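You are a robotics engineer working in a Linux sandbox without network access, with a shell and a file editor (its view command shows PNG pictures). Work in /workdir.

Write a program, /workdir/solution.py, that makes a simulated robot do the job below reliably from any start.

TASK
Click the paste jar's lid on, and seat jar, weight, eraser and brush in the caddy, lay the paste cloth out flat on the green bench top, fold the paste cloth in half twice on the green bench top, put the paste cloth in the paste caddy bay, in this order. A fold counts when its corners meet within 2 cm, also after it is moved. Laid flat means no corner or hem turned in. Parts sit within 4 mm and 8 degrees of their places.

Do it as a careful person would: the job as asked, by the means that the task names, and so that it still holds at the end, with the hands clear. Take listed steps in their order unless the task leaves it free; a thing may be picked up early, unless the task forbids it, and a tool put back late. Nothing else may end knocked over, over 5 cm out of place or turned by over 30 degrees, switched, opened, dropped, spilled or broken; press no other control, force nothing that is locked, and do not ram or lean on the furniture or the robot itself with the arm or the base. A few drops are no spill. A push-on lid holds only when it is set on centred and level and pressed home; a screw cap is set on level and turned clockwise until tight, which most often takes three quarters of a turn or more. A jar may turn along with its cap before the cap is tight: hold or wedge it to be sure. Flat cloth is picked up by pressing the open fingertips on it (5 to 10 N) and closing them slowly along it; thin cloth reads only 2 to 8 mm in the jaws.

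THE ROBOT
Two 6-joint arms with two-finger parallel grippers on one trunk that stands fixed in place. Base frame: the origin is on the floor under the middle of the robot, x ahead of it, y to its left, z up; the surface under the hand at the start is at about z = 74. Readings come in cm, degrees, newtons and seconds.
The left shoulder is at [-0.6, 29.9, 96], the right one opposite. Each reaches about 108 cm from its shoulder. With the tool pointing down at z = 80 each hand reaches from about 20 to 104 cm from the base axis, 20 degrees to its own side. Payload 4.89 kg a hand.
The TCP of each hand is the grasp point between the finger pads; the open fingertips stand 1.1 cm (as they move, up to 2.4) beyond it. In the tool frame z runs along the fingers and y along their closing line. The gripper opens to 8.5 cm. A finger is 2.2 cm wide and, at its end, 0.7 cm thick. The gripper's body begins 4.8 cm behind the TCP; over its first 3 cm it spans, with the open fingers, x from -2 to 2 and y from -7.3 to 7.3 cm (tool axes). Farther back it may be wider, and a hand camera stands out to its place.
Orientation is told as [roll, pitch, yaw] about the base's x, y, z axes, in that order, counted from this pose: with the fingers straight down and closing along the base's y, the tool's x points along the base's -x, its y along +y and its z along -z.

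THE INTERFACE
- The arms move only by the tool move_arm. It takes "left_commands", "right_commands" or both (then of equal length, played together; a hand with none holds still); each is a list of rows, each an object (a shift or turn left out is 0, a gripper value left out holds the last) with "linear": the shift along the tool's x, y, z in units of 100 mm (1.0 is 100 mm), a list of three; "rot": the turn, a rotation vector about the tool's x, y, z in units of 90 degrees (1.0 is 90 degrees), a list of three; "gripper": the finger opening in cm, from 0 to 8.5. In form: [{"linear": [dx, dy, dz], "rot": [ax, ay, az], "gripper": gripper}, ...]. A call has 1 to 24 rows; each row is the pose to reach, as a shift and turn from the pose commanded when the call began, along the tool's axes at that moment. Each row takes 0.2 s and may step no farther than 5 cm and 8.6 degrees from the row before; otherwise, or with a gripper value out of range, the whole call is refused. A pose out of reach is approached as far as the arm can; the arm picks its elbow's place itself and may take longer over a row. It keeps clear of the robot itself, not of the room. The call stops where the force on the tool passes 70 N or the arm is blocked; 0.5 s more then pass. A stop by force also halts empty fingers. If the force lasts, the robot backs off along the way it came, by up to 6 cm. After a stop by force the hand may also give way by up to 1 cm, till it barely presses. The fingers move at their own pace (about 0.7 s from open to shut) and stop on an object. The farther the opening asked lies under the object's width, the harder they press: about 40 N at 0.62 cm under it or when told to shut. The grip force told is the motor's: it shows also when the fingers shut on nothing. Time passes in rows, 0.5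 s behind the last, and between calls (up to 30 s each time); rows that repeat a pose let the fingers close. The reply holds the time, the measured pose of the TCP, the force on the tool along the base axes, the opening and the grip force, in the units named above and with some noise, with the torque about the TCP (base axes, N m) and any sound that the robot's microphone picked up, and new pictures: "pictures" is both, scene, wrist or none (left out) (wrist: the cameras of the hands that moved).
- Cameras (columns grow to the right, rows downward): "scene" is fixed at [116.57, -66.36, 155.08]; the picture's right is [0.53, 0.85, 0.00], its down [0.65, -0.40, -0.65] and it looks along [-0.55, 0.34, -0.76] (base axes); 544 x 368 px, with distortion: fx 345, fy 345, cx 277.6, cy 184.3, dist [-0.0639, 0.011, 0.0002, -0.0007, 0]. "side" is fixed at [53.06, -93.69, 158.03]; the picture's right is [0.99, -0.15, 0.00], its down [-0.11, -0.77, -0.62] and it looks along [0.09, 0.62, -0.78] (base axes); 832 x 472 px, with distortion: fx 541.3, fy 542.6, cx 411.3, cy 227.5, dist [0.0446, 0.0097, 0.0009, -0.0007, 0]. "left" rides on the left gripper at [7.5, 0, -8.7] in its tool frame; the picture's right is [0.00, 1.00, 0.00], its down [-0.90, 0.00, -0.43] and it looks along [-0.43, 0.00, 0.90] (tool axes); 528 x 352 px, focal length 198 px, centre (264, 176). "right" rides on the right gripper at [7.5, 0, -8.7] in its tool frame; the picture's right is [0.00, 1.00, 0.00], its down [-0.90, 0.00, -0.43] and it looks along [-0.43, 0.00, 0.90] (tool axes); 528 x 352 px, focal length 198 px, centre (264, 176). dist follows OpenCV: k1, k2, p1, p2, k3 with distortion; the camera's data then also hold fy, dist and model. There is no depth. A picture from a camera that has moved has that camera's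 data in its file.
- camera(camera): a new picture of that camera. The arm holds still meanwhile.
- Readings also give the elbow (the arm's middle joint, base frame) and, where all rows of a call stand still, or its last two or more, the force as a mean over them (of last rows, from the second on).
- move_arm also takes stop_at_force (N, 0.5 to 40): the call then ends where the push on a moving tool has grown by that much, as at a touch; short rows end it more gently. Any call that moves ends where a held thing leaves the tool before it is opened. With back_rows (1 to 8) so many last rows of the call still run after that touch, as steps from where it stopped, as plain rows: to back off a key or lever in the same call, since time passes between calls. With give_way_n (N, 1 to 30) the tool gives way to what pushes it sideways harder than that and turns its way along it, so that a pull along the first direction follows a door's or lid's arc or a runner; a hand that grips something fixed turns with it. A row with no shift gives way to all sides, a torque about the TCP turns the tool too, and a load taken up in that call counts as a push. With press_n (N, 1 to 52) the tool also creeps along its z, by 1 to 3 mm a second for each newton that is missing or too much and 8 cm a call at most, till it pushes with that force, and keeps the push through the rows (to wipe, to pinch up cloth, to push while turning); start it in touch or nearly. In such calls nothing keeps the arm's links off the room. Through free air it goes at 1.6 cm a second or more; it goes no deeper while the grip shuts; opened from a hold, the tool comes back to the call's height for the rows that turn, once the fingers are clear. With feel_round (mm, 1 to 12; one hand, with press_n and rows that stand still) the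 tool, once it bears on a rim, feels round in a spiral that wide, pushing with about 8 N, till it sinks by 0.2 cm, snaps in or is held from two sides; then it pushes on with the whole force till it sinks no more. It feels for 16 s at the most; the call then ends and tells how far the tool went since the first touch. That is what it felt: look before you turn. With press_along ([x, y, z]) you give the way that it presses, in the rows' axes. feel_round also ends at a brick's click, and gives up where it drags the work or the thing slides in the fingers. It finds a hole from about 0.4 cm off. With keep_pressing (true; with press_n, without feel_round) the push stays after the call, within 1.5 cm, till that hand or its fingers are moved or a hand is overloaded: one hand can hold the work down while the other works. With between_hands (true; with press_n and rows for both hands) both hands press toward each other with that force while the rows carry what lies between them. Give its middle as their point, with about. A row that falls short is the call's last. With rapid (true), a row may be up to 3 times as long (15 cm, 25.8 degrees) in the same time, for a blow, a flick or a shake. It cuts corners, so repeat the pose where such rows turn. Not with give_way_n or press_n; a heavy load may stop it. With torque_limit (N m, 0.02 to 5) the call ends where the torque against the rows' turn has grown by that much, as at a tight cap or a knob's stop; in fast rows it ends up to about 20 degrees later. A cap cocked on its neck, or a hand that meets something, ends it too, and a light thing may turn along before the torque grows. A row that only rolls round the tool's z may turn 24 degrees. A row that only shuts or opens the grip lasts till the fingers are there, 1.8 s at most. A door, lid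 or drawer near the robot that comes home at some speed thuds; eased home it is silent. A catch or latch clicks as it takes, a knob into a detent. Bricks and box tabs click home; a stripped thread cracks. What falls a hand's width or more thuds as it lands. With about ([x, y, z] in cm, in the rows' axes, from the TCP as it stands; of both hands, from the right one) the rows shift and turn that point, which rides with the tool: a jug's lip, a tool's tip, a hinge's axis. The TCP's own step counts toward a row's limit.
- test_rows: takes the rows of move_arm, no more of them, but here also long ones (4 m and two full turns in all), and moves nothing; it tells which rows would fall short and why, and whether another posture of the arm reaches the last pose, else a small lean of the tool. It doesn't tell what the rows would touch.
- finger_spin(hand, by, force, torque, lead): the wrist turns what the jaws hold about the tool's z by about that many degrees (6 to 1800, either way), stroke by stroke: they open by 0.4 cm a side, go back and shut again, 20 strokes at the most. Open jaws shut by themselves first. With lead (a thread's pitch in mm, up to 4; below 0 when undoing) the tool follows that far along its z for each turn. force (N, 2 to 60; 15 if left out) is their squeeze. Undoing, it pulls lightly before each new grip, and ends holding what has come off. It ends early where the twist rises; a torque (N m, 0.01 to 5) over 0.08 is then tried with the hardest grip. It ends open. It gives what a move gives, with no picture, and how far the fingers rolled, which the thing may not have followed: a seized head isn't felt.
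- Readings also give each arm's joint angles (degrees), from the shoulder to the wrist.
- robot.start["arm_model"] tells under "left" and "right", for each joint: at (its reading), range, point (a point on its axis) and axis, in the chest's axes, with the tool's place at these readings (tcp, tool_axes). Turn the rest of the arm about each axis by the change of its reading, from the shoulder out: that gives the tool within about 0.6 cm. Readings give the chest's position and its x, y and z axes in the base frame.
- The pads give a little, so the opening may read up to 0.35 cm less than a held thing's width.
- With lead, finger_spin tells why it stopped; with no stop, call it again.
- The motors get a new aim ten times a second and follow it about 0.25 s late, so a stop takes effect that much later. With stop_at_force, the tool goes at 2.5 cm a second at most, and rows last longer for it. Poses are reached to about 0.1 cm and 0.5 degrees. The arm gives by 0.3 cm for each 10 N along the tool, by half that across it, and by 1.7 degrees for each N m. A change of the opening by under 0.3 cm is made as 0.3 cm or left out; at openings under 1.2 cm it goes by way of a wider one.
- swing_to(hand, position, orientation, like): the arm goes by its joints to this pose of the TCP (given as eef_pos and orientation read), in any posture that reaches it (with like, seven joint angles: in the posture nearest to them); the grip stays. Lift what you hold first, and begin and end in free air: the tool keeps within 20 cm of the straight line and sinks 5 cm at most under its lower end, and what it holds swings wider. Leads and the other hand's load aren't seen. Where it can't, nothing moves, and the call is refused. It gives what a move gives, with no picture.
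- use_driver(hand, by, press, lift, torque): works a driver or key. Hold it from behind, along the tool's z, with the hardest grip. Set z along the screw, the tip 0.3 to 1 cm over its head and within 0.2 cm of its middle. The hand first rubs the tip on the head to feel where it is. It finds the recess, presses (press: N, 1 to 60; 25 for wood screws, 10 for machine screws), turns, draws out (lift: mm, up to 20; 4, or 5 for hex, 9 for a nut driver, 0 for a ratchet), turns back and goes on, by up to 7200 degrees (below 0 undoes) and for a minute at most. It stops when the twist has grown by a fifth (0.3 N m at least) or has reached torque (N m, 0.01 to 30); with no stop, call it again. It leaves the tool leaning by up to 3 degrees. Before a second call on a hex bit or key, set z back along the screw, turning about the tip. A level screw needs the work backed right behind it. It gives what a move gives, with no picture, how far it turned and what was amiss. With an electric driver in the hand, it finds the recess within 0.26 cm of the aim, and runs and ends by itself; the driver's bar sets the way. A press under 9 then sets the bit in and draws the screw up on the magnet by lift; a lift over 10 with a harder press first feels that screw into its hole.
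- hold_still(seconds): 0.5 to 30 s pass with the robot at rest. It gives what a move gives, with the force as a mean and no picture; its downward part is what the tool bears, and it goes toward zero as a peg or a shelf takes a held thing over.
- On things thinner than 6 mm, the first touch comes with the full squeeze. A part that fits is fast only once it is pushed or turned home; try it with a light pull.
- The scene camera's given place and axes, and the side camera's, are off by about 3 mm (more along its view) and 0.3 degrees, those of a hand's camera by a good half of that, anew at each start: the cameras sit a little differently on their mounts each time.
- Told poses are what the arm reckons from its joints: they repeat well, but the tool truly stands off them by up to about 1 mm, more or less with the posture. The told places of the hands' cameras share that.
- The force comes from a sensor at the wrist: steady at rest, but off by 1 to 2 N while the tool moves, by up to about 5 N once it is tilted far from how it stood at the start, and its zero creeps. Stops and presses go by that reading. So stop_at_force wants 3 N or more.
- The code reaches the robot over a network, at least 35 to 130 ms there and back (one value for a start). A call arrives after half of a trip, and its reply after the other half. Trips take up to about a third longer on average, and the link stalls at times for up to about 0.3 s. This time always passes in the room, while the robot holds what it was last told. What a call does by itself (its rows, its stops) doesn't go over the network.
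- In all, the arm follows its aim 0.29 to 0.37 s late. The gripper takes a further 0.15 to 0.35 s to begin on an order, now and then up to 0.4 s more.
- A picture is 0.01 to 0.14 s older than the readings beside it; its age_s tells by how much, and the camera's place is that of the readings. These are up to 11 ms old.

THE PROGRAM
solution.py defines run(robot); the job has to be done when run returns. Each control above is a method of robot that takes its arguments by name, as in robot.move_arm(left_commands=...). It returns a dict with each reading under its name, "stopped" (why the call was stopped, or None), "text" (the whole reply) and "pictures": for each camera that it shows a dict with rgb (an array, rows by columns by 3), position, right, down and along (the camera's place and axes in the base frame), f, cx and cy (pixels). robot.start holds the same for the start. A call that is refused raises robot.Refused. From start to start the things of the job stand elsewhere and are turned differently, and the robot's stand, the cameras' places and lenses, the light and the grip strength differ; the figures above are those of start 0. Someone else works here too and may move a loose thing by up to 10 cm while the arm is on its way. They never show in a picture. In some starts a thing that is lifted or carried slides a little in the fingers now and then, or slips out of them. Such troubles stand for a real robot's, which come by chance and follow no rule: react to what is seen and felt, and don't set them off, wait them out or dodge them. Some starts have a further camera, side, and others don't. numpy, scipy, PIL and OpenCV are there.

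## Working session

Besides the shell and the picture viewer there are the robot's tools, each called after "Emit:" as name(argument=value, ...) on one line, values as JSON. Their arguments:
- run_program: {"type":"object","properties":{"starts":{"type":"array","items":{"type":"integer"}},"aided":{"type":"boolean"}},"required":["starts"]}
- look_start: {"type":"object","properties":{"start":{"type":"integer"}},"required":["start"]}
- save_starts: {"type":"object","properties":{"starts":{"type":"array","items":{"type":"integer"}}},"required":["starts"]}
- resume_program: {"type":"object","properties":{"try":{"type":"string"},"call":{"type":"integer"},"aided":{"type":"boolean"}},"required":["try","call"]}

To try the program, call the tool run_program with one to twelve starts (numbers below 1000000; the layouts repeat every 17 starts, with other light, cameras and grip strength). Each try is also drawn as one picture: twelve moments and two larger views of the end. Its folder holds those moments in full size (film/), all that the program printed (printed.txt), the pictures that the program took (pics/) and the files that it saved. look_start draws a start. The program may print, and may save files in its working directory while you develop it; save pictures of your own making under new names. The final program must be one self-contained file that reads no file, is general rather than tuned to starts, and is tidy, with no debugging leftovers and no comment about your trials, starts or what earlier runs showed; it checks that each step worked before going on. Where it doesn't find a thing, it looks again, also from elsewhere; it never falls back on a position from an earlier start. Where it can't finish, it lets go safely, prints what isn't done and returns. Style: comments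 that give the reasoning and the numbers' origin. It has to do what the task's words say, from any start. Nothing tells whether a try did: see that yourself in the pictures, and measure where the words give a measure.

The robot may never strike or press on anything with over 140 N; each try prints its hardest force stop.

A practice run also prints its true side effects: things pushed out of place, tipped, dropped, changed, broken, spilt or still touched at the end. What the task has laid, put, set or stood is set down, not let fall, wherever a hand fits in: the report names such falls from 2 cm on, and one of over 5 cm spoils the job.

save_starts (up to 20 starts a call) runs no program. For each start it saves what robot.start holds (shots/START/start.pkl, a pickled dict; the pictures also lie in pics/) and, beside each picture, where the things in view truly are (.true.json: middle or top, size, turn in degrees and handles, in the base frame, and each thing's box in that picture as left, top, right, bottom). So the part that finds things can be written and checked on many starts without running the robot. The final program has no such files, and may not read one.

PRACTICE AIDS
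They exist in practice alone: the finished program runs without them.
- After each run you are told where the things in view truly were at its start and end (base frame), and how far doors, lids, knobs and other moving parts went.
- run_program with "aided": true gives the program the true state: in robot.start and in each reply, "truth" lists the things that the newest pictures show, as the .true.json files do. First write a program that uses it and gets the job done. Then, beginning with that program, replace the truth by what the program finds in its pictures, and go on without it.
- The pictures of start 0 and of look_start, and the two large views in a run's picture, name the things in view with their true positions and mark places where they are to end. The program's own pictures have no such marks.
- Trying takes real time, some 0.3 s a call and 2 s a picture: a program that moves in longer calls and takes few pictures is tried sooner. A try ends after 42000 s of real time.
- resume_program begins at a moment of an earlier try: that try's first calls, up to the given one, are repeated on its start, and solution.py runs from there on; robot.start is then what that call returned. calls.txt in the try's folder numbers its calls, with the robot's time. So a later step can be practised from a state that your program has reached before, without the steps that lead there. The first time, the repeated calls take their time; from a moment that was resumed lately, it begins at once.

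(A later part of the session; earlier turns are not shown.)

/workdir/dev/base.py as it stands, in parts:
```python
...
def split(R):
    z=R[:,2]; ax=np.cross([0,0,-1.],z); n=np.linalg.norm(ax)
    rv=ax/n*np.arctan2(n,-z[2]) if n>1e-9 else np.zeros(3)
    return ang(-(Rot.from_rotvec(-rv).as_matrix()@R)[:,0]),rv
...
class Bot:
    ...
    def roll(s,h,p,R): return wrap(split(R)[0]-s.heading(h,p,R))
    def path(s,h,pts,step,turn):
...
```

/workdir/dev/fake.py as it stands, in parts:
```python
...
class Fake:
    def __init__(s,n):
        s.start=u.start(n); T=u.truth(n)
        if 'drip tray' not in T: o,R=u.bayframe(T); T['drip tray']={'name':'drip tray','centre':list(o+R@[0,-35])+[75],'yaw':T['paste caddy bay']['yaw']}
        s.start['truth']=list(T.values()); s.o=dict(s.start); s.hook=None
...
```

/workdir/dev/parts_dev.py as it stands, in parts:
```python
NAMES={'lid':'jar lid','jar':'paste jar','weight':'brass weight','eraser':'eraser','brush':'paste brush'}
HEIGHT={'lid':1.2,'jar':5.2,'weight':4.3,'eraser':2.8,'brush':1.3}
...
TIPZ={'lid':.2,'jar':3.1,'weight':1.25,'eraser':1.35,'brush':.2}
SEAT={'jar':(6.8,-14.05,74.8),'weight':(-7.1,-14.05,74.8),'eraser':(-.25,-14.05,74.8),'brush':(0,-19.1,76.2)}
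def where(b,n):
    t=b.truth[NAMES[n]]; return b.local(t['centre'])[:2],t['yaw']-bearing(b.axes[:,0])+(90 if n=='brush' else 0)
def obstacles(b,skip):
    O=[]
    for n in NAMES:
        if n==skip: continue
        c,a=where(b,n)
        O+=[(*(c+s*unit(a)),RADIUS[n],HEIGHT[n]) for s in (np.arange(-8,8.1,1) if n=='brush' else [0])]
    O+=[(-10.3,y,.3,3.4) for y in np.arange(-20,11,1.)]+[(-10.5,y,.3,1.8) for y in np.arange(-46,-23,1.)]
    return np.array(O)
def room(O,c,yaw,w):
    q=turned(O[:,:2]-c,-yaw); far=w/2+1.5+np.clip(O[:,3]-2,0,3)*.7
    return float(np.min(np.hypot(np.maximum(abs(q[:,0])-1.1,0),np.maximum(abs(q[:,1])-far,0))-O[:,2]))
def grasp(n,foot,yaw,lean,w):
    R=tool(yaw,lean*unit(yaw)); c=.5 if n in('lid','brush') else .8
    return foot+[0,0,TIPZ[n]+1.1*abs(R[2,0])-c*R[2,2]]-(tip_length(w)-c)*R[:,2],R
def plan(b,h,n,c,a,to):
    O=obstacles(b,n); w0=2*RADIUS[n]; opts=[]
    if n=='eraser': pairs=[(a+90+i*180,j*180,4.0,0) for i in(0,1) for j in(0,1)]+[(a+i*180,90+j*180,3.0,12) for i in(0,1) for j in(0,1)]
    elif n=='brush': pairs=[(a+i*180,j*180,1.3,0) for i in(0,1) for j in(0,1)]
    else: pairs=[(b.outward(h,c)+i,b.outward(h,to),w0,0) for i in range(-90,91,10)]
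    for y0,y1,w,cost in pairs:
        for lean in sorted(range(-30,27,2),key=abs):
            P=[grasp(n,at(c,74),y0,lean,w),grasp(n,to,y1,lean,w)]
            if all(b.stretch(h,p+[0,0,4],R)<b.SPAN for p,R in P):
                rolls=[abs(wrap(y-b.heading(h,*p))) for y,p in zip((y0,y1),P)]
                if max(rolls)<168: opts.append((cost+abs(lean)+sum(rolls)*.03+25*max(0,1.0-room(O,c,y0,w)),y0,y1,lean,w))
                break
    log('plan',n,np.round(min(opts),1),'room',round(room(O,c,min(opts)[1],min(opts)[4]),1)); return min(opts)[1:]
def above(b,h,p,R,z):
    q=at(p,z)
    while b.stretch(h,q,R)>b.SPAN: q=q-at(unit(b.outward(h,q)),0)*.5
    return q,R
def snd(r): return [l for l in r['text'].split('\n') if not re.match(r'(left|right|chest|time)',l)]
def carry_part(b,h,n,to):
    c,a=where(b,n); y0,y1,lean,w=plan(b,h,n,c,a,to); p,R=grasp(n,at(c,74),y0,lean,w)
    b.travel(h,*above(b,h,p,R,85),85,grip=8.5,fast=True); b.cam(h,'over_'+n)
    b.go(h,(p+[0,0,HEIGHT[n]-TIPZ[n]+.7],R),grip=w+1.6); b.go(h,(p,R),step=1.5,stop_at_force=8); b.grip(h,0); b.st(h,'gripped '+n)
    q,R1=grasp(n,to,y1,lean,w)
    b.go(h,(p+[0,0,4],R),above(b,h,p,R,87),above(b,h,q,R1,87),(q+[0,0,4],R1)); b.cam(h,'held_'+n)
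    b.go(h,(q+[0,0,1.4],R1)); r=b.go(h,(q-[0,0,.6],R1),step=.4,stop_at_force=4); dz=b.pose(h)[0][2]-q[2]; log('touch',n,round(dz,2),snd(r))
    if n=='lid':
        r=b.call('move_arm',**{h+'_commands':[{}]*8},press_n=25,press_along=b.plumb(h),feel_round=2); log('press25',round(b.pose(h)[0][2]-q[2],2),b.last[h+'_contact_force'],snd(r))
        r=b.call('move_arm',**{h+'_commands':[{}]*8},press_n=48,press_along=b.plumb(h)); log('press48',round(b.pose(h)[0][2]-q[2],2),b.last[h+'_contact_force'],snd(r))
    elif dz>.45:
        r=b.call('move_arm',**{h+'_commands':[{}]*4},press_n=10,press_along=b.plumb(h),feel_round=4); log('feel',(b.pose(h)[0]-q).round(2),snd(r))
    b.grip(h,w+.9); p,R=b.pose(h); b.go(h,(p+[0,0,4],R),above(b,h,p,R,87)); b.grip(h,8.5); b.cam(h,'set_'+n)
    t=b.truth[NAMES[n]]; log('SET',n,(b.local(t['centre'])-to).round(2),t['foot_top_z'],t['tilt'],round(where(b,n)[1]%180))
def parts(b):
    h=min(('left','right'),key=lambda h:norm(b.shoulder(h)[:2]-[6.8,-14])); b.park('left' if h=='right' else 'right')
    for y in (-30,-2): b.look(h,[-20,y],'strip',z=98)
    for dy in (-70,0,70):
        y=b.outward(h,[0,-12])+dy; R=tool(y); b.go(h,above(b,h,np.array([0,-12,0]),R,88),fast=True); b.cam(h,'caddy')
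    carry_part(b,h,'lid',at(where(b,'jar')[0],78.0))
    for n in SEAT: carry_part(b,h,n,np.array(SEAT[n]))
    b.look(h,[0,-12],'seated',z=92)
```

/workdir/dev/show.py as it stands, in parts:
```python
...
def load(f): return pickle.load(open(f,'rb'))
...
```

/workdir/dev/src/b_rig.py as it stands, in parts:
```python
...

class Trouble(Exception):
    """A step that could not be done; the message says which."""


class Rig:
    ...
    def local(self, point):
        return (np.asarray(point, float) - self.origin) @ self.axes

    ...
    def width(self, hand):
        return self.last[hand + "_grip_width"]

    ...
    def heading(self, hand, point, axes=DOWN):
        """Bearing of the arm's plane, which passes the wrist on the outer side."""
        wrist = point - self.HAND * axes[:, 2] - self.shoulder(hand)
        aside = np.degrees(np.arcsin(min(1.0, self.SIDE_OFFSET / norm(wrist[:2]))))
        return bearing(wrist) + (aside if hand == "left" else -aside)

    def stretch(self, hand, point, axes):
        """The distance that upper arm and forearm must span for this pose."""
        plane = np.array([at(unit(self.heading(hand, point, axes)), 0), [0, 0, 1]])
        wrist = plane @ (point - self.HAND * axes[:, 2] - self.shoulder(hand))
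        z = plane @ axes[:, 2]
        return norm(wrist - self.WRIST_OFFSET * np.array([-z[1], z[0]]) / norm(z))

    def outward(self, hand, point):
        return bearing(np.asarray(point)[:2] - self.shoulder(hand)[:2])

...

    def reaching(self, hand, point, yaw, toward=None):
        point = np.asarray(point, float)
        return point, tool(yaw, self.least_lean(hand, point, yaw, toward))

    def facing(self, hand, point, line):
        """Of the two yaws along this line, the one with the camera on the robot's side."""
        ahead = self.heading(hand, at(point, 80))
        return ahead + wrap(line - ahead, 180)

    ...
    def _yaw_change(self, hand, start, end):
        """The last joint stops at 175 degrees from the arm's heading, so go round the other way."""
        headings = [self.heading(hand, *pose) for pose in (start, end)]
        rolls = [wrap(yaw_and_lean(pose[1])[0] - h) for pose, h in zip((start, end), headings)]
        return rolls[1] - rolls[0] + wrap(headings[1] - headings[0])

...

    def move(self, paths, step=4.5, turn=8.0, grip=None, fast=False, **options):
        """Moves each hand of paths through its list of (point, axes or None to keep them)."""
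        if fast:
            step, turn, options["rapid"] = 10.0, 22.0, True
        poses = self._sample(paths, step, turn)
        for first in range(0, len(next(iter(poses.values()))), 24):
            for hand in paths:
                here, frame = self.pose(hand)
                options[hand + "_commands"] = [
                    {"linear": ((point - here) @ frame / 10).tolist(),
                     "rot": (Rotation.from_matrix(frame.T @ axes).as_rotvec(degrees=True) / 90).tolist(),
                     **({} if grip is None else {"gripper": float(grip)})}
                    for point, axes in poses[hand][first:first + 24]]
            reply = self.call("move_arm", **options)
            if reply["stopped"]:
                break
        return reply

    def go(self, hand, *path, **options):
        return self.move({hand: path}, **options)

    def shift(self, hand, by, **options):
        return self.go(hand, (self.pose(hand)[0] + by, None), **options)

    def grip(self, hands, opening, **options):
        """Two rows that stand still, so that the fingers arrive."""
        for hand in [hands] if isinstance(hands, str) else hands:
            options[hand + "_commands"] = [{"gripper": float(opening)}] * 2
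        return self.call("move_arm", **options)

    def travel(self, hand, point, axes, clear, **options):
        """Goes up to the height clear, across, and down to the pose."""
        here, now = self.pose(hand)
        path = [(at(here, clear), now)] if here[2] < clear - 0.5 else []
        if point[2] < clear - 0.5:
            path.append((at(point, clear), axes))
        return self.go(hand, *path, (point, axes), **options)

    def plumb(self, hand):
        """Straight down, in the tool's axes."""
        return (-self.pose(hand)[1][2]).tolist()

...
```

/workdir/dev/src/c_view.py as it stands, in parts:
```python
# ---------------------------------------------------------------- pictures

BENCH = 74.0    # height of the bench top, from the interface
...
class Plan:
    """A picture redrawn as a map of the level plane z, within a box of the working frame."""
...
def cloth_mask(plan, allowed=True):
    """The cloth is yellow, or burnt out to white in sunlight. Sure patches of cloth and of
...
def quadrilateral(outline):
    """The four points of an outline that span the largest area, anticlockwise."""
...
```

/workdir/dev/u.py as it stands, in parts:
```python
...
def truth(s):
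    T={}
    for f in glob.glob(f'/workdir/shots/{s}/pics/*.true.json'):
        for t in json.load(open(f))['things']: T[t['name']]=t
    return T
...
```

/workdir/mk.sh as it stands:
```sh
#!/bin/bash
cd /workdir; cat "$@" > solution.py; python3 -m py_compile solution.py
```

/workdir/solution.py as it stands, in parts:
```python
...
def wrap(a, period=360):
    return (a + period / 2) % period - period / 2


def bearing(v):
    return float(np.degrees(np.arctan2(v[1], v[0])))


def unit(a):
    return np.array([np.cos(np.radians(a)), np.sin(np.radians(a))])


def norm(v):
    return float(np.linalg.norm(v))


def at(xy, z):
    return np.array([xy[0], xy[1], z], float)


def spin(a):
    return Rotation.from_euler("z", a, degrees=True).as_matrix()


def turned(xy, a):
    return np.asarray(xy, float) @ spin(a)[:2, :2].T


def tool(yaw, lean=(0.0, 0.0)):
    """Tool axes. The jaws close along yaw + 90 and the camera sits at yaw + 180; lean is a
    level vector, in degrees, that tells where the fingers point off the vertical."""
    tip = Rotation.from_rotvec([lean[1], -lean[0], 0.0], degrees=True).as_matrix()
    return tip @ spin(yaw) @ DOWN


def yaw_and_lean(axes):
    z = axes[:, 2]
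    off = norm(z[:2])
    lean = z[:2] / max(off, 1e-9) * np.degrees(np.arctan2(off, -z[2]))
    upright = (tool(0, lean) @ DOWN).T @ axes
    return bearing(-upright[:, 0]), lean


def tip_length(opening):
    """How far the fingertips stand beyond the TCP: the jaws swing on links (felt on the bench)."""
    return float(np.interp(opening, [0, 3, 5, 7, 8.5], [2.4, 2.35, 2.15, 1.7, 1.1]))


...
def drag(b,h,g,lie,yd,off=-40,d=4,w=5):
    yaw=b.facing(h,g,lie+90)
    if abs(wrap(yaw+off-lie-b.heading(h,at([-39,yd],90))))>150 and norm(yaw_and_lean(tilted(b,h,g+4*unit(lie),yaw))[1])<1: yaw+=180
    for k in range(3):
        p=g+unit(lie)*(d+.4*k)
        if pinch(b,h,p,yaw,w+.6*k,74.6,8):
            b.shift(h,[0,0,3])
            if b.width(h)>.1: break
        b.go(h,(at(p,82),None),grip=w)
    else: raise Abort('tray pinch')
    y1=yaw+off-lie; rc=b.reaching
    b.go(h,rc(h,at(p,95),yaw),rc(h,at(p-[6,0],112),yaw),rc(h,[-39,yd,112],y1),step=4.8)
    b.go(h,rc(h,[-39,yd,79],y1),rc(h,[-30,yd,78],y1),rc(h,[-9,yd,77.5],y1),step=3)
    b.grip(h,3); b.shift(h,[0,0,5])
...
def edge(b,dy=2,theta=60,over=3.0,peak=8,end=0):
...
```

View /workdir/dev/m1.png

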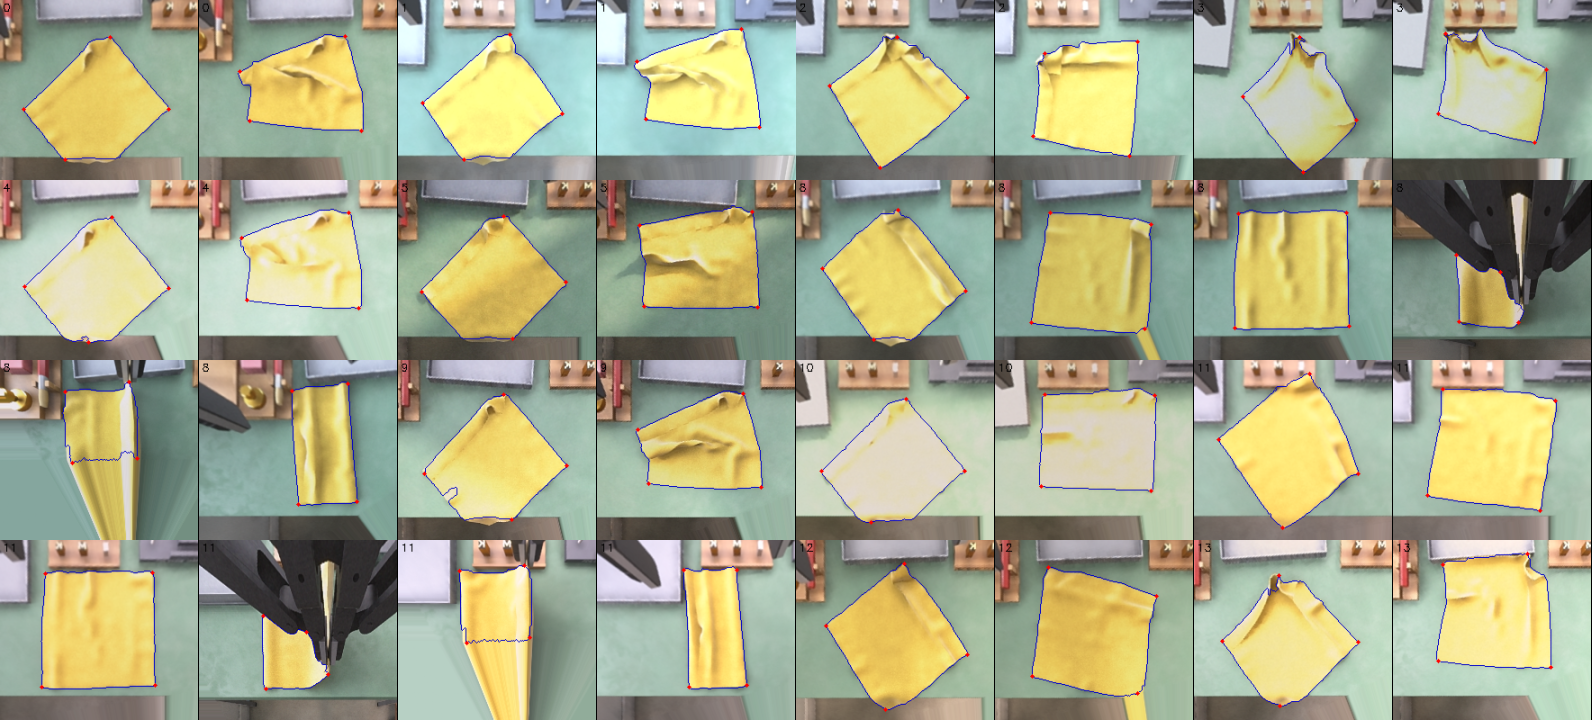

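```bash
cd /workdir
python - <<'E'
s=open('dev/src/b_rig.py').read()
s=s.replace("""            reply = self.call("move_arm", **options)
            if reply["stopped"]:
                break
        return reply
""","""            reply = self.call("move_arm", **options)
            if reply["stopped"]:
                break
            for hand in paths:
                point, axes = poses[hand][first:first + 24][-1]
                if "press_n" not in options and norm(self.pose(hand)[0] - point) > 1.5:
                    raise Trouble(f"the {hand} hand could not get where it was needed")
        return reply
""")
s=s.replace("""    def reaching(self, hand, point, yaw, toward=None):""","""    def level_jaws(self, hand, tip, yaw, opening=0.0):
        \"\"\"A pose with the fingertips at tip, leaning for reach only about the closing line, so
        that both tips stay equally low. 1.1 cm is half a finger's width.\"\"\"
        way = unit(yaw) * np.sign(unit(yaw) @ unit(self.outward(hand, tip)))
        for size in range(0, 46, 2):
            axes = tool(yaw, size * way)
            point = tip - tip_length(opening) * axes[:, 2] + [0, 0, 1.1 * abs(axes[2, 0])]
            if self.stretch(hand, point, axes) < self.SPAN:
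                break
        return point, axes

    def reaching(self, hand, point, yaw, toward=None):""")
s=s.replace("""    def plumb(self, hand):""","""    def within_reach(self, hand, point, axes):
        \"\"\"The pose, drawn toward the shoulder as far as need be.\"\"\"
        point = np.array(point, float)
        while self.stretch(hand, point, axes) > self.SPAN:
            point[:2] -= 0.5 * unit(self.outward(hand, point))
        return point, axes

    def park(self, hand):
        \"\"\"Out to the hand's own side and 26 cm over the bench, clear of the other arm's work.\"\"\"
        shoulder, other = self.shoulder(hand), self.shoulder(OTHER[hand])
        side = bearing(shoulder - other)
        ahead = side + (-90 if hand == "left" else 90)
        point = at(shoulder[:2] + 52 * unit(ahead + wrap(side - ahead) / 6), 100)
        if norm(point - self.pose(hand)[0]) > 2:
            self.travel(hand, point, tool(self.heading(hand, point)), 92)

    def view(self, hand, place, height=100, yaw=None):
        \"\"\"A picture from over a place, with the open fingers just beyond it.\"\"\"
        yaw = self.heading(hand, at(place, height)) if yaw is None else yaw
        point = at(np.asarray(place)[:2] + 3 * unit(yaw), height)
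        self.travel(hand, *self.within_reach(hand, point, tool(yaw)), min(height, 86), grip=8.5)
        return self.picture(hand)

    def plumb(self, hand):""")
s=s.replace("class Trouble(","""OTHER = {"left": "right", "right": "left"}


class Trouble(""")
s=s.replace("def move(self, paths, step=4.5, turn=8.0, grip=None, fast=False, **options):","def move(self, paths, step=4.5, turn=8.0, grip=None, **options):")
s=s.replace("""        if fast:
            step, turn, options["rapid"] = 10.0, 22.0, True
""","")
open('dev/src/b_rig.py','w').write(s)
E
cat > dev/src/e_cloth.py <<'E'
# ---------------------------------------------------------------- the cloth

SIDE = 25.0         # the cloth's edge, measured
PINCH = 4.8         # opening before a pinch: under 4 cm no ridge rises between the fingertips
TAIL = 1.0          # cloth left outside the outer fingertip
MARGIN = 1.3        # from the side hem to the middle of the 2.2 cm wide finger
HANG = 20.4         # cloth that hangs below a pinch at the hem
OVERHANG = 2.8      # enough for the pads, and little enough that a hem doesn't droop
X, Y = np.eye(2)


class ClothWork:
    """Flattening, folding and stowing, in the frame of the bench: x runs inward from its front
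    edge, y to the left. The work place is a square just behind that edge."""

    def __init__(self, rig, middle):
        self.rig, self.middle = rig, np.asarray(middle, float)

    # -- seeing

    def outline_in(self, shot, around):
        plan = Plan(shot, (-7, around[1] - 28), (SIDE + 4, around[1] + 28), BENCH + 0.2)
        mask = cloth_mask(plan)
        return plan.outline(mask) if mask.any() else None

    def outline(self, around, height=100, hand="right"):
        self.rig.park(OTHER[hand])
        outline = self.outline_in(self.rig.view(hand, around, height), around)
        if outline is None:
            raise Trouble("the cloth is not to be seen")
        return outline

    @staticmethod
    def hem(outline, outward):
        """The two corners of the side that faces this way, anticlockwise."""
        corners = quadrilateral(outline)
        ends = np.stack([corners, np.roll(corners, -1, 0)], 1)
        return max(ends, key=lambda end: turned(end[1] - end[0], -90) @ outward / norm(end[1] - end[0]))

    @staticmethod
    def lacking(outline):
        """How far the outline stays, at the worst, inside the square that fits it best."""
        points = outline.astype(np.float32)
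        centre, _, angle = cv2.minAreaRect(points)
        corners = [centre + turned([SIDE / 2, SIDE / 2], angle + a) for a in range(0, 360, 90)]
        rim = [a + s * (b - a) for a, b in zip(corners, np.roll(corners, 1, 0)) for s in np.arange(0, 1, 0.1)]
        return -min(cv2.pointPolygonTest(points, tuple(p), True) for p in rim)

    # -- two hands on one hem

    def touch(self, hand):
        self.rig.shift(hand, [0, 0, -3], step=1, stop_at_force=3.5)

    def take_hem(self, outline, outward):
        """Pinches up both corners of a hem. The left arm has the farther way to the bench or
        stands on that side, so it gets the corner that suits it better."""
        rig, ends = self.rig, self.hem(outline, outward)
        inward = turned(ends[1] - ends[0], 90) / norm(ends[1] - ends[0])
        ends = sorted(ends, key=lambda corner: corner @ unit(-30))
        along = (ends[1] - ends[0]) / norm(ends[1] - ends[0])
        spots = {}
        for hand, corner, way in zip(("left", "right"), ends, (along, -along)):
            spot = corner + (PINCH / 2 + TAIL) * inward + MARGIN * way
            for _ in range(20):     # a blunt or pointed corner: go on in until both tips are on cloth
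                tips = [spot + s * PINCH / 2 * inward for s in (-1, 1)]
                if min(cv2.pointPolygonTest(outline.astype(np.float32), tuple(t), True) for t in tips) > 0.7:
                    break
                spot = spot + 0.15 * inward + 0.2 * way
            spots[hand] = spot
        for hand in ("right", "left"):
            pose = rig.level_jaws(hand, at(spots[hand], BENCH + 1.2), bearing(along), PINCH)
            rig.travel(hand, *pose, BENCH + 10, grip=PINCH)
            self.touch(hand)
        rig.grip(spots, 0, press_n=7)
        rig.move({hand: [(rig.pose(hand)[0] + [0, 0, 1.5], None)] for hand in spots})
        rig.st('left','pinch'); rig.st('right','pinch'); rig.note('pinched')  #D
        if min(rig.width(hand) for hand in spots) < 0.1:
            self.let_go_hem(-inward, 0)
            return None
        return (spots["left"] + spots["right"]) / 2, inward, norm(spots["left"] - spots["right"])

    def carry_hem(self, start, way, span, profile, step):
        """Leads the held hem through the points (distance from start along way, height)."""
        rig, across = self.rig, turned(way, 90)
        across = across * np.sign(across[0])
        rig.move({hand: [rig.level_jaws(hand, at(start + s * way + side * span / 2 * across, BENCH + height),
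                                        bearing(across)) for s, height in profile]
                  for hand, side in (("left", -1), ("right", 1))}, step=step)
        if min(rig.width(hand) for hand in OTHER) < 0.1:
            raise Trouble("the cloth slipped out of the fingers")

    def let_go_hem(self, outward, slide):
        """Opens the pinch while it presses on the bench, which irons its ridge out. Sliding
        outward meanwhile keeps the inner fingertip from pushing up a wave."""
        rig = self.rig
        for hand in OTHER:
            self.touch(hand)
        rig.call("move_arm", press_n=3, **{hand + "_commands": [
            {"linear": (at(outward * slide * s, 0) @ rig.pose(hand)[1] / 10).tolist(), "gripper": PINCH * s}
            for s in (0.35, 0.6, 0.8, 1, 1, 1)] for hand in OTHER})
        rig.move({hand: [(rig.pose(hand)[0] + [0, 0, 7], None)] for hand in OTHER})

    def hang_and_trail(self, held, start, way):
        """Lifts the cloth off the bench and brings it down a ramp, so that its lower hem grazes
        the bench and trails behind from about start, instead of rolling under."""
        place, inward, span = held
        self.carry_hem(place, inward, span, [(3, 9)], 4)
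        self.carry_hem(start, way, span, [(-4, HANG + 3)], 4)
        self.rig.note('hang')  #D
        self.carry_hem(start, way, span, [(-4, HANG + 0.8), (3, HANG - 2), (7, HANG - 4.7), (14.5, HANG - 12)], 1.5)

    def relay(self, outline, outward, way):
        held = self.take_hem(outline, outward)
        if held:
            start = self.middle - way * (SIDE / 2 + 1)
            self.hang_and_trail(held, start, way)
            self.carry_hem(start, way, held[2], [(HANG, 3), (HANG + 1.5, 1.2)], 1.5)
            self.rig.note('down')  #D
            self.let_go_hem(way, PINCH / 2)

    def fold_under(self, outline):
        """The first fold: the hanging cloth is laid down by half, then the held hem goes back
        over the lower one. That way the cloth needn't turn over in the fingers."""
        held = self.take_hem(outline, Y)
        if not held:
            return
        start = self.middle + Y * SIDE / 2
        self.hang_and_trail(held, start, -Y)
        corners = []
        for hand, side in (("left", -1), ("right", 1)):
            seen = self.outline_in(self.rig.picture(hand), start)
            corners.append(seen[np.argmax(seen @ [side, 1])])
        log('lower corners',np.round(corners,1).tolist()); self.rig.note('half')  #D
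        way = turned(corners[1] - corners[0], -90) / norm(corners[1] - corners[0])
        inset = 4.6
        self.carry_hem(np.mean(corners, 0), way, held[2], [(9.5, 6), (inset + 2, 3.2), (inset, 2.4), (inset, 1.4)], 1.5)
        self.rig.note('down')  #D
        self.let_go_hem(-way, 1.0)

    # -- one hand at the bench's front edge

    def slide(self, hand, place, line, *moves):
        """Presses the open fingertips on the cloth and slides it by each (shift, turn)."""
        rig = self.rig
        yaw = rig.facing(hand, place, line + 90 + moves[-1][1] / 2) - moves[-1][1] / 2
        rig.travel(hand, at(place, BENCH + 3.5), tool(yaw), BENCH + 9, grip=8.5)
        self.touch(hand)
        point = rig.pose(hand)[0]
        rig.go(hand, *[(point + at(shift, 0), tool(yaw + turn)) for shift, turn in moves], step=1, turn=4, press_n=4)
        rig.shift(hand, [0, 0, 6])

    @staticmethod
    def slanted(tip, yaw, slant):
        """Shut fingertips at tip, closing in an upright plane along yaw + 90."""
        axes = tool(yaw, slant)
        return tip - tip_length(0) * axes[:, 2], axes

    def take_overhang(self, hand, y, yaw):
        """One finger under, one on top: unlike a pinch, that keeps the layers as they lie."""
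        rig = self.rig
        point, axes = self.slanted(np.array([-0.75, y, BENCH + 0.3]), yaw, 60 * X)
        rig.travel(hand, point - 5 * axes[:, 2], axes, BENCH + 12, grip=6.5)
        rig.go(hand, (point, axes), step=1.5, stop_at_force=6)
        rig.grip(hand, 0)
        rig.st(hand,'edge'); rig.cam(hand,'edge')  #D
        return rig.width(hand) > 0.1

    def fold_over(self, outline):
        rig, hand = self.rig, "right"
        far, near = self.hem(outline, Y)
        turn = -bearing(far - near)
        place = (far + near) / 2 + turned([0, -SIDE / 4 + 1], -turn)
        self.slide(hand, place, -turn, (-X * ((far + near)[0] / 2 - SIDE / 2 + OVERHANG), turn))
        far, near = self.hem(self.outline(place - 3 * X, 94), Y)
        log('strip',far.round(1),near.round(1))  #D
        if not self.take_overhang(hand, near[1] - self.dy, 90):
            return
        depth, crease = -near[0] - 0.75, far[0] - SIDE / 2
        rig.go(hand, *[self.slanted(np.array([x, y - self.dy, BENCH + z]), 90, slant * X) for x, y, z, slant in (
            (0.2, near[1], 3, 42), (crease - 3, near[1], 7, 12), (crease, (near[1] + far[1]) / 2, 8, 0),
            (crease + 4, far[1], 6, 0), (crease + 6.5, far[1], 4, 0))], step=1.5)
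        rig.cam(hand,'arc'); rig.cl('arc')  #D
        rig.go(hand, self.slanted(at(far + [0.5 - depth, -self.dy], BENCH + 1.6), 90, 0 * X), step=1)
        rig.cam(hand,'arcend'); rig.cl('arcend')  #D
        rig.grip(hand, 3)
        point = rig.pose(hand)[0]
        rig.go(hand, (point + [3.5, 0, 0], None), (point + [4, 0, 7], None), step=1.5)

    def stow(self, outline, bay, turn):
        rig = self.rig
        corners = quadrilateral(outline)
        centre, stack = corners.mean(0), corners[np.argmax(corners @ [1, 1])]
        diagonal = bearing(stack - centre)
        turn, place = turn + 45 - diagonal, centre + 1.5 * unit(diagonal)
        reach = turned(stack - place, turn)[0]
        self.slide("right", place, diagonal, (X * (9.5 - place[0]), 20), (X * (9.5 - place[0]), turn),
                   (X * (-OVERHANG - (0.4 if turn > 110 else 0) - reach - place[0]), turn))
        outline = self.outline([5, place[1]], 92)
        stack = outline[np.argmax(outline @ unit(diagonal + turn))]
        log('stack',stack.round(1)); rig.report('OVER')  #D
        hand = min(OTHER, key=lambda hand: norm(rig.shoulder(hand)[:2] - bay))
        rig.park(OTHER[hand])
        diamond = turn > 110
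        y = stack[1] - (0 if diamond else self.dy)
        yaw = rig.facing(hand, [-21, y], 90)
        if not self.take_overhang(hand, y, yaw):
            return
        rig.go(hand, *[self.slanted(np.array([x, y, BENCH + z]), yaw, slant * X)
                       for x, z, slant in ((0, 4, 50), (4, 12, 30), (9, 21, 10))], step=2)
        way = np.sign(wrap(rig.outward(hand, bay))) * 45 if diamond else 0
        hang, middle = (14.7, bay) if diamond else (12, bay + 3.5 * Y)
        def pose(s, z, slant):
            while rig.stretch(hand, *self.slanted(at(middle + s * unit(way), BENCH + 0.8 + z), yaw + way, slant * unit(way))) > rig.SPAN:
                slant += 2
            return self.slanted(at(middle + s * unit(way), BENCH + 0.8 + z), yaw + way, slant * unit(way))
        rig.go(hand, pose(8 if diamond else 6, hang + 6, 10), step=3.5)
        rig.cam('scene','hang'); rig.report('HANG')  #D
        rig.go(hand, pose(8 if diamond else 6, hang, 15), pose(3, hang - 2.5, 25), pose(-3, 5, 40), pose(-5 if diamond else -4, 1.8, 40), step=1.5)
        rig.cam(hand,'down'); rig.report('DOWN')  #D
        rig.grip(hand, 3)
        point = rig.pose(hand)[0]
        rig.go(hand, (point - at(2.5 * unit(way), -0.5), None), (point - at(3 * unit(way), -7), None), step=1.5)
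        rig.view(hand, bay, 90); rig.report('BAY')  #D


E
cat > dev/src/x_dev.py <<'E'
import glob,os,re,pickle,json,time
LOG=open('log.txt','w')
def log(*a): print(*a,file=LOG,flush=True)
def startno():
    m=re.search(r'start(\d+)',os.getcwd()); return int(m.group(1)) if m else None
def runno(): return int(re.search(r'runs/(\d+)',os.getcwd()).group(1))
class Dev(Rig):
    def __init__(s,robot):
        super().__init__(robot); s.truth={}; s.n=0; s.first=robot.start; s.tag='v'
        if robot.start['time']>1:
            s.first=pickle.load(open('/workdir/shots/%d/start.pkl'%(startno()%17),'rb'))
            for f in glob.glob('/workdir/shots/%d/pics/*.true.json'%(startno()%17)): s.tr({'truth':json.load(open(f))['things']})
        s.tr(robot.start)
        t=s.truth['green bench top']; s.axes=spin(t['yaw']+90); s.origin=at(t['top'],0)-s.axes@[39,-49.1,0]
    def shoulder(s,hand): return s.local(s.first["chest position"]+np.array(s.first["arm_model"][hand]["point"][0])@s.first["chest axes"])
    def tr(s,o):
        for t in o.get('truth') or []: s.truth[t['name']]=t
    def call(s,c,**a):
        o=super().call(c,**a); s.tr(o); s.ncall=getattr(s,'ncall',0)+1
        if o.get('stopped') and 'stop_at_force' not in a: log('  STOP',o['time'],o['stopped'][:100])
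        if 'short' in o.get('text',''): log('  SHORT',o['time'],[l for l in o['text'].split('\n') if 'short' in l][0][:200])
        return o
    def corners(s): return s.local(s.truth['paste cloth']['own_corners'])
    def picture(s,c):
        p=dict(super().picture(c)); s.n+=1; q=dict(p); q['truth']=json.loads(json.dumps(s.truth)); q['frame']=(s.origin,bearing(s.axes[:,0])); q['hand']=(c,s.pose(c),s.width(c)) if c in OTHER else None
        if 'paste cloth' in s.truth: q['corners']=s.corners(); q['open']=s.truth['paste cloth']['lies_open']
        pickle.dump(q,open('p%03d_%s.pkl'%(s.n,s.tag),'wb')); return p
    def cam(s,c,tag):
        old,s.tag=s.tag,tag; p=s.picture(c); s.tag=old; return p
    def note(s,tag): s.cam('right',tag); s.cl(tag)
    def st(s,h,tag=''):
        l=s.last; p,R=s.pose(h); y,le=yaw_and_lean(R); log(tag,'t',l['time'],h,p.round(1),round(y),le.round(),'F',l[h+'_contact_force'],'w',l[h+'_grip_width'])
    def cl(s,tag=''):
        log(tag,'#%d'%s.ncall,str((s.corners()-[0,0,74]).round(1).tolist()).replace(', ',' '),s.truth['paste cloth']['lies_open'],round(s.truth['paste cloth']['top_z']-74,1))
    def report(s,tag):
        C=s.corners(); c=C[:,:2].mean(0); log(tag,'#%d'%s.ncall,round(max(norm(p[:2]-q[:2]) for p in C for q in C),1),c.round(1),str((C-at(c,74)).round(1).tolist()).replace(', ',' '),s.truth['paste cloth']['lies_open'])
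E
sed -e 's/(6.8,-14.05/(37.8,-14.05/; s/(-7.1,-14.05/(23.9,-14.05/; s/(-.25,-14.05/(30.75,-14.05/; s/(0,-19.1,76.2)/(31,-19.1,76.2)/; s/(-10.3,y/(20.7,y/; s/(-10.5,y/(20.5,y/; s/,fast=True//g' -i dev/parts_dev.py
python - <<'E'
s=open('/workdir/dev/parts_dev.py').read()
s=s[:s.index('def carry_part')]+'''def carry_part(b,h,n,to):
    for k in range(3):
        c,a=where(b,n); y0,y1,lean,w=plan(b,h,n,c,a,to); p,R=grasp(n,at(c,74),y0,lean,w)
        b.travel(h,*above(b,h,p,R,85),85,grip=8.5); b.cam(h,'over_'+n)
        if norm(where(b,n)[0]-c)<.3: break
        log('moved',n,(where(b,n)[0]-c).round(1))
    b.go(h,(p+[0,0,HEIGHT[n]-TIPZ[n]+.7],R),grip=w+1.6); b.go(h,(p,R),step=1.5,stop_at_force=8); b.grip(h,0)
    q,R1=grasp(n,to,y1,lean,w)
    b.go(h,(p+[0,0,4],R),above(b,h,p,R,87),above(b,h,q,R1,87),(q+[0,0,4],R1),(q+[0,0,1.4],R1))
    r=b.go(h,(q-[0,0,.6],R1),step=.4,stop_at_force=4); dz=b.pose(h)[0][2]-q[2]
    if n=='lid':
        r=b.call('move_arm',**{h+'_commands':[{}]*4},press_n=30,press_along=b.plumb(h)); log('press',round(dz,2),round(b.pose(h)[0][2]-q[2],2),b.last[h+'_contact_force'],snd(r))
    elif dz>.45 and n!='brush':
        r=b.call('move_arm',**{h+'_commands':[{}]*4},press_n=10,press_along=b.plumb(h),feel_round=4)
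    b.grip(h,w+.9); p,R=b.pose(h); b.go(h,(p+[0,0,4],R),above(b,h,p,R,87),grip=w+.9); b.cam(h,'set_'+n)
    t=b.truth[NAMES[n]]; log('SET',n,round(dz,2),(b.local(t['centre'])-to).round(2),t['foot_top_z'],t['tilt'],(b.local(b.truth['paste caddy bay']['top'])[:2]-[31,0]).round(1))
def parts(b):
    h=min(('left','right'),key=lambda h:norm(b.shoulder(h)[:2]-[37.8,-14])); b.park(OTHER[h]); b.tag='strip'
    for y in (-30,-2): b.view(h,[11,y],98)
    carry_part(b,h,'lid',at(where(b,'jar')[0],78.0))
    for n in SEAT: carry_part(b,h,n,np.array(SEAT[n]))
'''
s=s.replace("log('plan',n,np.round(min(opts),1),'room',round(room(O,c,min(opts)[1],min(opts)[4]),1)); ","")
open('/workdir/dev/parts_dev.py','w').write(s)
E
cat > dev/e7.py <<'E'
STARTS=[0,4,5,8,12,13,1,2,3,10,11,9]
def push_tray(b,x):
    t=b.truth['drip tray']; c=b.local(t['centre']); a=wrap(t['yaw']-bearing(b.axes[:,0]),90)
    g=c[:2]+turned([-9.85,7.5],a); h='right'; R=tool(b.facing(h,g,a+90))
    b.travel(h,at(g,77.3),R,84,grip=2.5); b.grip(h,0)
    b.shift(h,[x-g[0],0,0],step=2); b.grip(h,2.5); b.shift(h,[0,0,7])
def drag(b,h,g,lie,yd,off=-40,d=4,w=5):
    yaw=b.facing(h,g,lie+90)
    if abs(wrap(yaw+off-lie-b.heading(h,at([-8,yd],90))))>150 and norm(yaw_and_lean(b.level_jaws(h,at(g+4*unit(lie),75),yaw)[1])[1])<1: yaw+=180
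    for k in range(3):
        p=g+unit(lie)*(d+.4*k); b.travel(h,*b.level_jaws(h,at(p,75.6),yaw,w),82,grip=w+.6*k)
        b.shift(h,[0,0,-2.5],step=1,stop_at_force=4); b.grip(h,0,press_n=8,press_along=b.plumb(h)); b.shift(h,[0,0,3])
        if b.width(h)>.1: break
    else: raise Trouble('tray pinch')
    y1=yaw+off-lie; rc=b.reaching
    b.go(h,rc(h,at(p,95),yaw),rc(h,at(p-[6,0],112),yaw),rc(h,[-8,yd,112],y1),step=4.8)
    b.go(h,rc(h,[-8,yd,79],y1),rc(h,[1,yd,78],y1),rc(h,[21,yd,77.8],y1),rc(h,[25,yd,81],y1),rc(h,[30,yd,82],y1),rc(h,[25,yd,81],y1),rc(h,[22,yd,78],y1),step=3)
    b.grip(h,3); b.shift(h,[0,0,5])
def job(b,k):
    skew=b.shoulder('left')[0]<-69
    if skew or k%2: parts(b)
    g=b.corners()[1][:2]+4*unit(52); h=min(('right','left'),key=lambda h:norm(yaw_and_lean(b.level_jaws(h,at(g,75),b.facing(h,g,142))[1])[1]))
    b.park(OTHER[h]); b.tag='tray'; b.view(h,[28,-36],97)
    if skew: push_tray(b,29); b.view(h,[35,-36],97)
    yc=-37.5 if skew else -63; yd=-38 if skew else -64
    drag(b,h,b.corners()[1][:2],52,yd,off=[-40,-33][k%2])
    W=ClothWork(b,[13.5,yc]); W.dy=[1.4,2.0][k//2%2]; b.tag='laid'; o=W.outline([13,yd]); b.cl('laid')
    for n,(out,way) in enumerate([(unit(-135),-Y),(Y,Y),(-Y,-Y)]):
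        W.relay(o,out,way); b.tag='relaid'; o=W.outline(W.middle); b.cl('RELAID %.1f'%W.lacking(o))
        if W.lacking(o)<1.3: break
    W.fold_under(o); b.tag='fold1'; o=W.outline(W.middle+6*Y,96); b.cl('FOLD1')
    W.fold_over(o); b.tag='fold2'; o=W.outline(W.middle+[3,6],92); b.report('FOLD2')
    b.tag='bay'; W.stow(o,np.array([31.,0]),[90,135][k%2])
def run(robot):
    b=Dev(robot); t0=time.time()
    try: job(b,STARTS.index(startno()))
    except Trouble as e: log('ABORT',e); b.cam('right','abort')
    except Exception:
        import traceback; log(traceback.format_exc())
    print(time.time()-t0)
E
./mk.sh dev/src/{a_geom,b_rig,c_view,e_cloth,x_dev}.py dev/parts_dev.py dev/e7.py
cat > dev/dry.py <<'E'
import os,sys; sys.path.insert(0,'/workdir/dev')
from fake import *
for n in (0,4,1,11):
    os.makedirs('/tmp/x_start%d'%n,exist_ok=True); os.chdir('/tmp/x_start%d'%n); G={}; exec(open('/workdir/solution.py').read(),G)
    r=Fake(n); r.o['stopped']=None; r.o['text']=''; r.o['pictures']={c:dict(r.start['pictures']['left']) for c in('left','right','scene')}
    b=G['Dev'](r); CW=G['ClothWork']; tn=G['turned']
    def poly(c): c=np.array(c,float); return np.concatenate([np.linspace(c[i],c[(i+1)%4],20,endpoint=False) for i in range(4)])
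    def oi(s,shot,a):
        y=s.middle[1]; t=b.tag
        if t=='laid': return poly([[4,y+3],[18,y-16],[26,y],[16,y+15]])
        if t=='relaid': return poly([[1,y-12.5],[26,y-12.5],[26,y+12.5],[1,y+12.5]])
        if t=='fold1': return poly([[-2.8,y],[22,y],[22,y+12.5],[-2.8,y+12.5]])
        if t=='fold2': return poly([[10,y],[22,y],[22,y+12.5],[10,y+12.5]])
        return poly([[-3,y],[9,y],[9,y+12.5],[-3,y+12.5]])
    CW.outline_in=oi; G['Trouble']=type('T',(Exception,),{}); worst={}
    mv=r.move_arm
    def move_arm(**k):
        o=mv(**k); o['stopped']='x' if 'stop_at_force' in k else None; return o
    r.move_arm=move_arm
    def hook(h):
        b.last.update(r.o); p,R=b.pose(h); s=b.stretch(h,p,R); roll=G['wrap'](G['yaw_and_lean'](R)[0]-b.heading(h,p,R)); le=np.linalg.norm(G['yaw_and_lean'](R)[1])
        d=np.linalg.norm(b.pose('left')[0]-b.pose('right')[0])
        if s>80.6 or abs(roll)>165 or 25<le<55 or d<20: print(n,b.tag,h,p.round(),'span',round(s,1),'roll',round(roll),'lean',round(le),'gap',round(d))
    r.hook=hook; G['job'](b,G['STARTS'].index(n)); print(n,'time',r.o['time'],'calls',b.ncall)
E
python dev/dry.py
```

```text
0 laid left [  7. -33.  81.] span 80.3 roll -46 lean 18 gap 19
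0 laid left [  7. -33.  78.] span 80.2 roll -46 lean 18 gap 18
0 laid left [  7. -33.  76.] span 80.1 roll -46 lean 18 gap 18
0 laid left [  7. -33.  76.] span 80.1 roll -46 lean 18 gap 18
0 laid right [ 20. -45.  76.] span 35.9 roll -56 lean 0 gap 18
0 laid left [  7. -33.  78.] span 80.2 roll -46 lean 18 gap 18
0 laid right [ 20. -45.  78.] span 36.1 roll -56 lean 0 gap 18
0 laid left [ 10. -30.  86.] span 80.2 roll -50 lean 28 gap 20
0 laid right [ 21. -45.  85.] span 39.5 roll -57 lean 0 gap 18
0 laid right [ 22. -20. 100.] span 58.0 roll -28 lean 0 gap 18
0 laid right [ 22. -38.  85.] span 42.4 roll -10 lean 0 gap 18
0 laid right [ 22. -46.  78.] span 38.0 roll -2 lean 0 gap 18
0 laid left [  4. -46.  77.] span 80.1 roll 21 lean 24 gap 18
0 laid right [ 22. -46.  76.] span 37.8 roll -2 lean 0 gap 18
0 laid left [  4. -48.  77.] span 81.3 roll 23 lean 24 gap 18
0 laid right [ 22. -48.  76.] span 37.2 roll 1 lean 0 gap 18
0 laid left [  4. -48.  84.] span 81.6 roll 23 lean 24 gap 20
0 laid right [ 22. -48.  83.] span 38.7 roll 1 lean 0 gap 18
0 bay right [25.  4. 78.] span 63.0 roll 39 lean 40 gap 96
0 bay right [25.  4. 78.] span 63.0 roll 39 lean 40 gap 96
0 bay right [22.  4. 85.] span 61.5 roll 37 lean 40 gap 92
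0 time 252.70000000000002 calls 159
4 laid left [  7. -33.  78.] span 79.7 roll -51 lean 12 gap 18
4 laid left [  7. -33.  76.] span 79.6 roll -51 lean 12 gap 18
4 laid left [  7. -33.  76.] span 79.6 roll -51 lean 12 gap 18
4 laid right [ 20. -45.  76.] span 40.1 roll -68 lean 0 gap 18
4 laid left [  7. -33.  78.] span 79.7 roll -51 lean 12 gap 18
4 laid right [ 20. -45.  78.] span 40.3 roll -68 lean 0 gap 18
4 laid left [ 11. -30.  86.] span 80.2 roll -55 lean 22 gap 20
4 laid right [ 21. -45.  85.] span 43.6 roll -68 lean 0 gap 18
4 laid right [ 22. -20. 100.] span 64.3 roll -36 lean 0 gap 18
4 laid right [ 22. -38.  85.] span 47.3 roll -21 lean 0 gap 18
4 laid right [ 22. -46.  78.] span 41.9 roll -13 lean 0 gap 18
4 laid left [  4. -46.  77.] span 79.9 roll 14 lean 12 gap 18
4 laid right [ 22. -46.  76.] span 41.8 roll -13 lean 0 gap 18
4 laid left [  4. -48.  77.] span 80.9 roll 15 lean 12 gap 18
4 laid right [ 22. -48.  76.] span 40.7 roll -10 lean 0 gap 18
4 laid left [  4. -48.  84.] span 81.4 roll 15 lean 12 gap 19
4 laid right [ 22. -48.  83.] span 42.1 roll -10 lean 0 gap 18
4 bay right [26. -5. 78.] span 59.5 roll 93 lean 40 gap 96
4 bay right [26. -5. 78.] span 59.5 roll 93 lean 40 gap 96
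4 bay right [24. -7. 85.] span 56.2 roll 93 lean 40 gap 93
4 time 253.80000000000004 calls 158
1 tray left [ 25. -64.  81.] span 79.8 roll -98 lean 32 gap 46
1 laid left [  8. -59.  77.] span 75.0 roll -17 lean 0 gap 17
1 laid left [  8. -59.  76.] span 74.9 roll -17 lean 0 gap 17
1 laid left [  8. -59.  76.] span 74.9 roll -17 lean 0 gap 17
1 laid right [ 20. -71.  76.] span 62.8 roll -52 lean 0 gap 17
1 laid left [  8. -59.  78.] span 75.0 roll -17 lean 0 gap 17
1 laid right [ 20. -71.  78.] span 62.9 roll -52 lean 0 gap 17
1 laid left [ 11. -56.  85.] span 76.7 roll -20 lean 0 gap 19
1 laid right [ 21. -70.  85.] span 65.5 roll -52 lean 0 gap 17
1 laid right [ 22. -46. 100.] span 77.7 roll -17 lean 0 gap 17
1 laid right [ 22. -64.  85.] span 67.4 roll -4 lean 0 gap 17
1 laid right [ 22. -71.  78.] span 65.0 roll 2 lean 0 gap 18
1 laid left [  4. -71.  77.] span 79.7 roll 46 lean 10 gap 18
1 laid right [ 22. -71.  76.] span 64.9 roll 2 lean 0 gap 18
1 laid left [  4. -74.  77.] span 81.7 roll 47 lean 10 gap 18
1 laid right [ 22. -74.  76.] span 64.6 roll 4 lean 0 gap 18
1 laid left [  4. -74.  84.] span 82.3 roll 47 lean 10 gap 19
1 laid right [ 22. -74.  83.] span 65.4 roll 4 lean 0 gap 18
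1 bay left [25.  4. 78.] span 54.0 roll -104 lean 40 gap 105
1 bay left [25.  4. 78.] span 54.0 roll -104 lean 40 gap 105
1 bay left [22.  4. 85.] span 50.7 roll -104 lean 40 gap 103
1 time 190.80000000000007 calls 99
11 tray left [ 25. -64.  81.] span 80.1 roll -102 lean 34 gap 53
11 tray left [ 22. -64.  78.] span 79.9 roll -101 lean 26 gap 52
11 tray left [ 22. -64.  78.] span 79.9 roll -101 lean 26 gap 52
11 tray left [ 22. -64.  83.] span 80.0 roll -101 lean 26 gap 50
11 laid left [  8. -59.  77.] span 75.3 roll -22 lean 0 gap 17
11 laid left [  8. -59.  76.] span 75.2 roll -22 lean 0 gap 17
11 laid left [  8. -59.  76.] span 75.2 roll -22 lean 0 gap 17
11 laid right [ 20. -71.  76.] span 68.7 roll -56 lean 0 gap 17
11 laid left [  8. -59.  78.] span 75.3 roll -22 lean 0 gap 17
11 laid right [ 20. -71.  78.] span 68.8 roll -56 lean 0 gap 17
11 laid left [ 11. -56.  85.] span 77.3 roll -25 lean 0 gap 19
11 laid right [ 21. -70.  85.] span 71.3 roll -56 lean 0 gap 17
11 laid right [ 22. -46. 100.] span 79.7 roll -20 lean 10 gap 17
11 laid right [ 22. -64.  85.] span 73.5 roll -7 lean 0 gap 17
11 laid right [ 22. -71.  78.] span 70.8 roll -2 lean 0 gap 18
11 laid left [  5. -71.  77.] span 80.1 roll 40 lean 6 gap 18
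11 laid right [ 22. -71.  76.] span 70.7 roll -2 lean 0 gap 18
11 laid left [  5. -74.  77.] span 81.9 roll 41 lean 6 gap 18
11 laid right [ 22. -74.  76.] span 70.3 roll 0 lean 0 gap 18
11 laid left [  5. -74.  84.] span 82.5 roll 41 lean 6 gap 19
11 laid right [ 22. -74.  83.] span 71.1 roll 0 lean 0 gap 18
11 bay left [25.  4. 78.] span 59.3 roll -107 lean 40 gap 111
11 bay left [25.  4. 78.] span 59.3 roll -107 lean 40 gap 111
11 bay left [22.  4. 85.] span 56.0 roll -108 lean 40 gap 109
11 time 190.20000000000007 calls 99
```

```bash
cd /workdir && python - <<'E'
s=open('dev/src/b_rig.py').read()
s=s.replace("def level_jaws(self, hand, tip, yaw, opening=0.0):","def level_jaws(self, hand, tip, yaw, opening=0.0, spare=0.0):").replace("""            if self.stretch(hand, point, axes) < self.SPAN:
                break
        return point, axes""","""            if self.stretch(hand, point, axes) < self.SPAN - spare:
                break
        return point, axes""")
open('dev/src/b_rig.py','w').write(s)
s=open('dev/src/e_cloth.py').read()
s=s.replace("bearing(across)) for s, height in profile]","bearing(across), spare=1.5 * (height < 4)) for s, height in profile]")
open('dev/src/e_cloth.py','w').write(s)
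E
sed -i 's/yc=-37.5 if/yc=-37 if/' dev/e7.py; sed -i 's/s>80.6 or abs(roll)>165 or 25<le<55 or d<20/s>81 or abs(roll)>165 or d<15/' dev/dry.py
./mk.sh dev/src/{a_geom,b_rig,c_view,e_cloth,x_dev}.py dev/parts_dev.py dev/e7.py; python dev/dry.py
```

```text
0 time 252.5 calls 159
4 time 253.4 calls 158
1 laid left [  4. -74.  84.] span 81.2 roll 47 lean 14 gap 19
1 time 190.80000000000007 calls 99
11 time 190.20000000000007 calls 99
```

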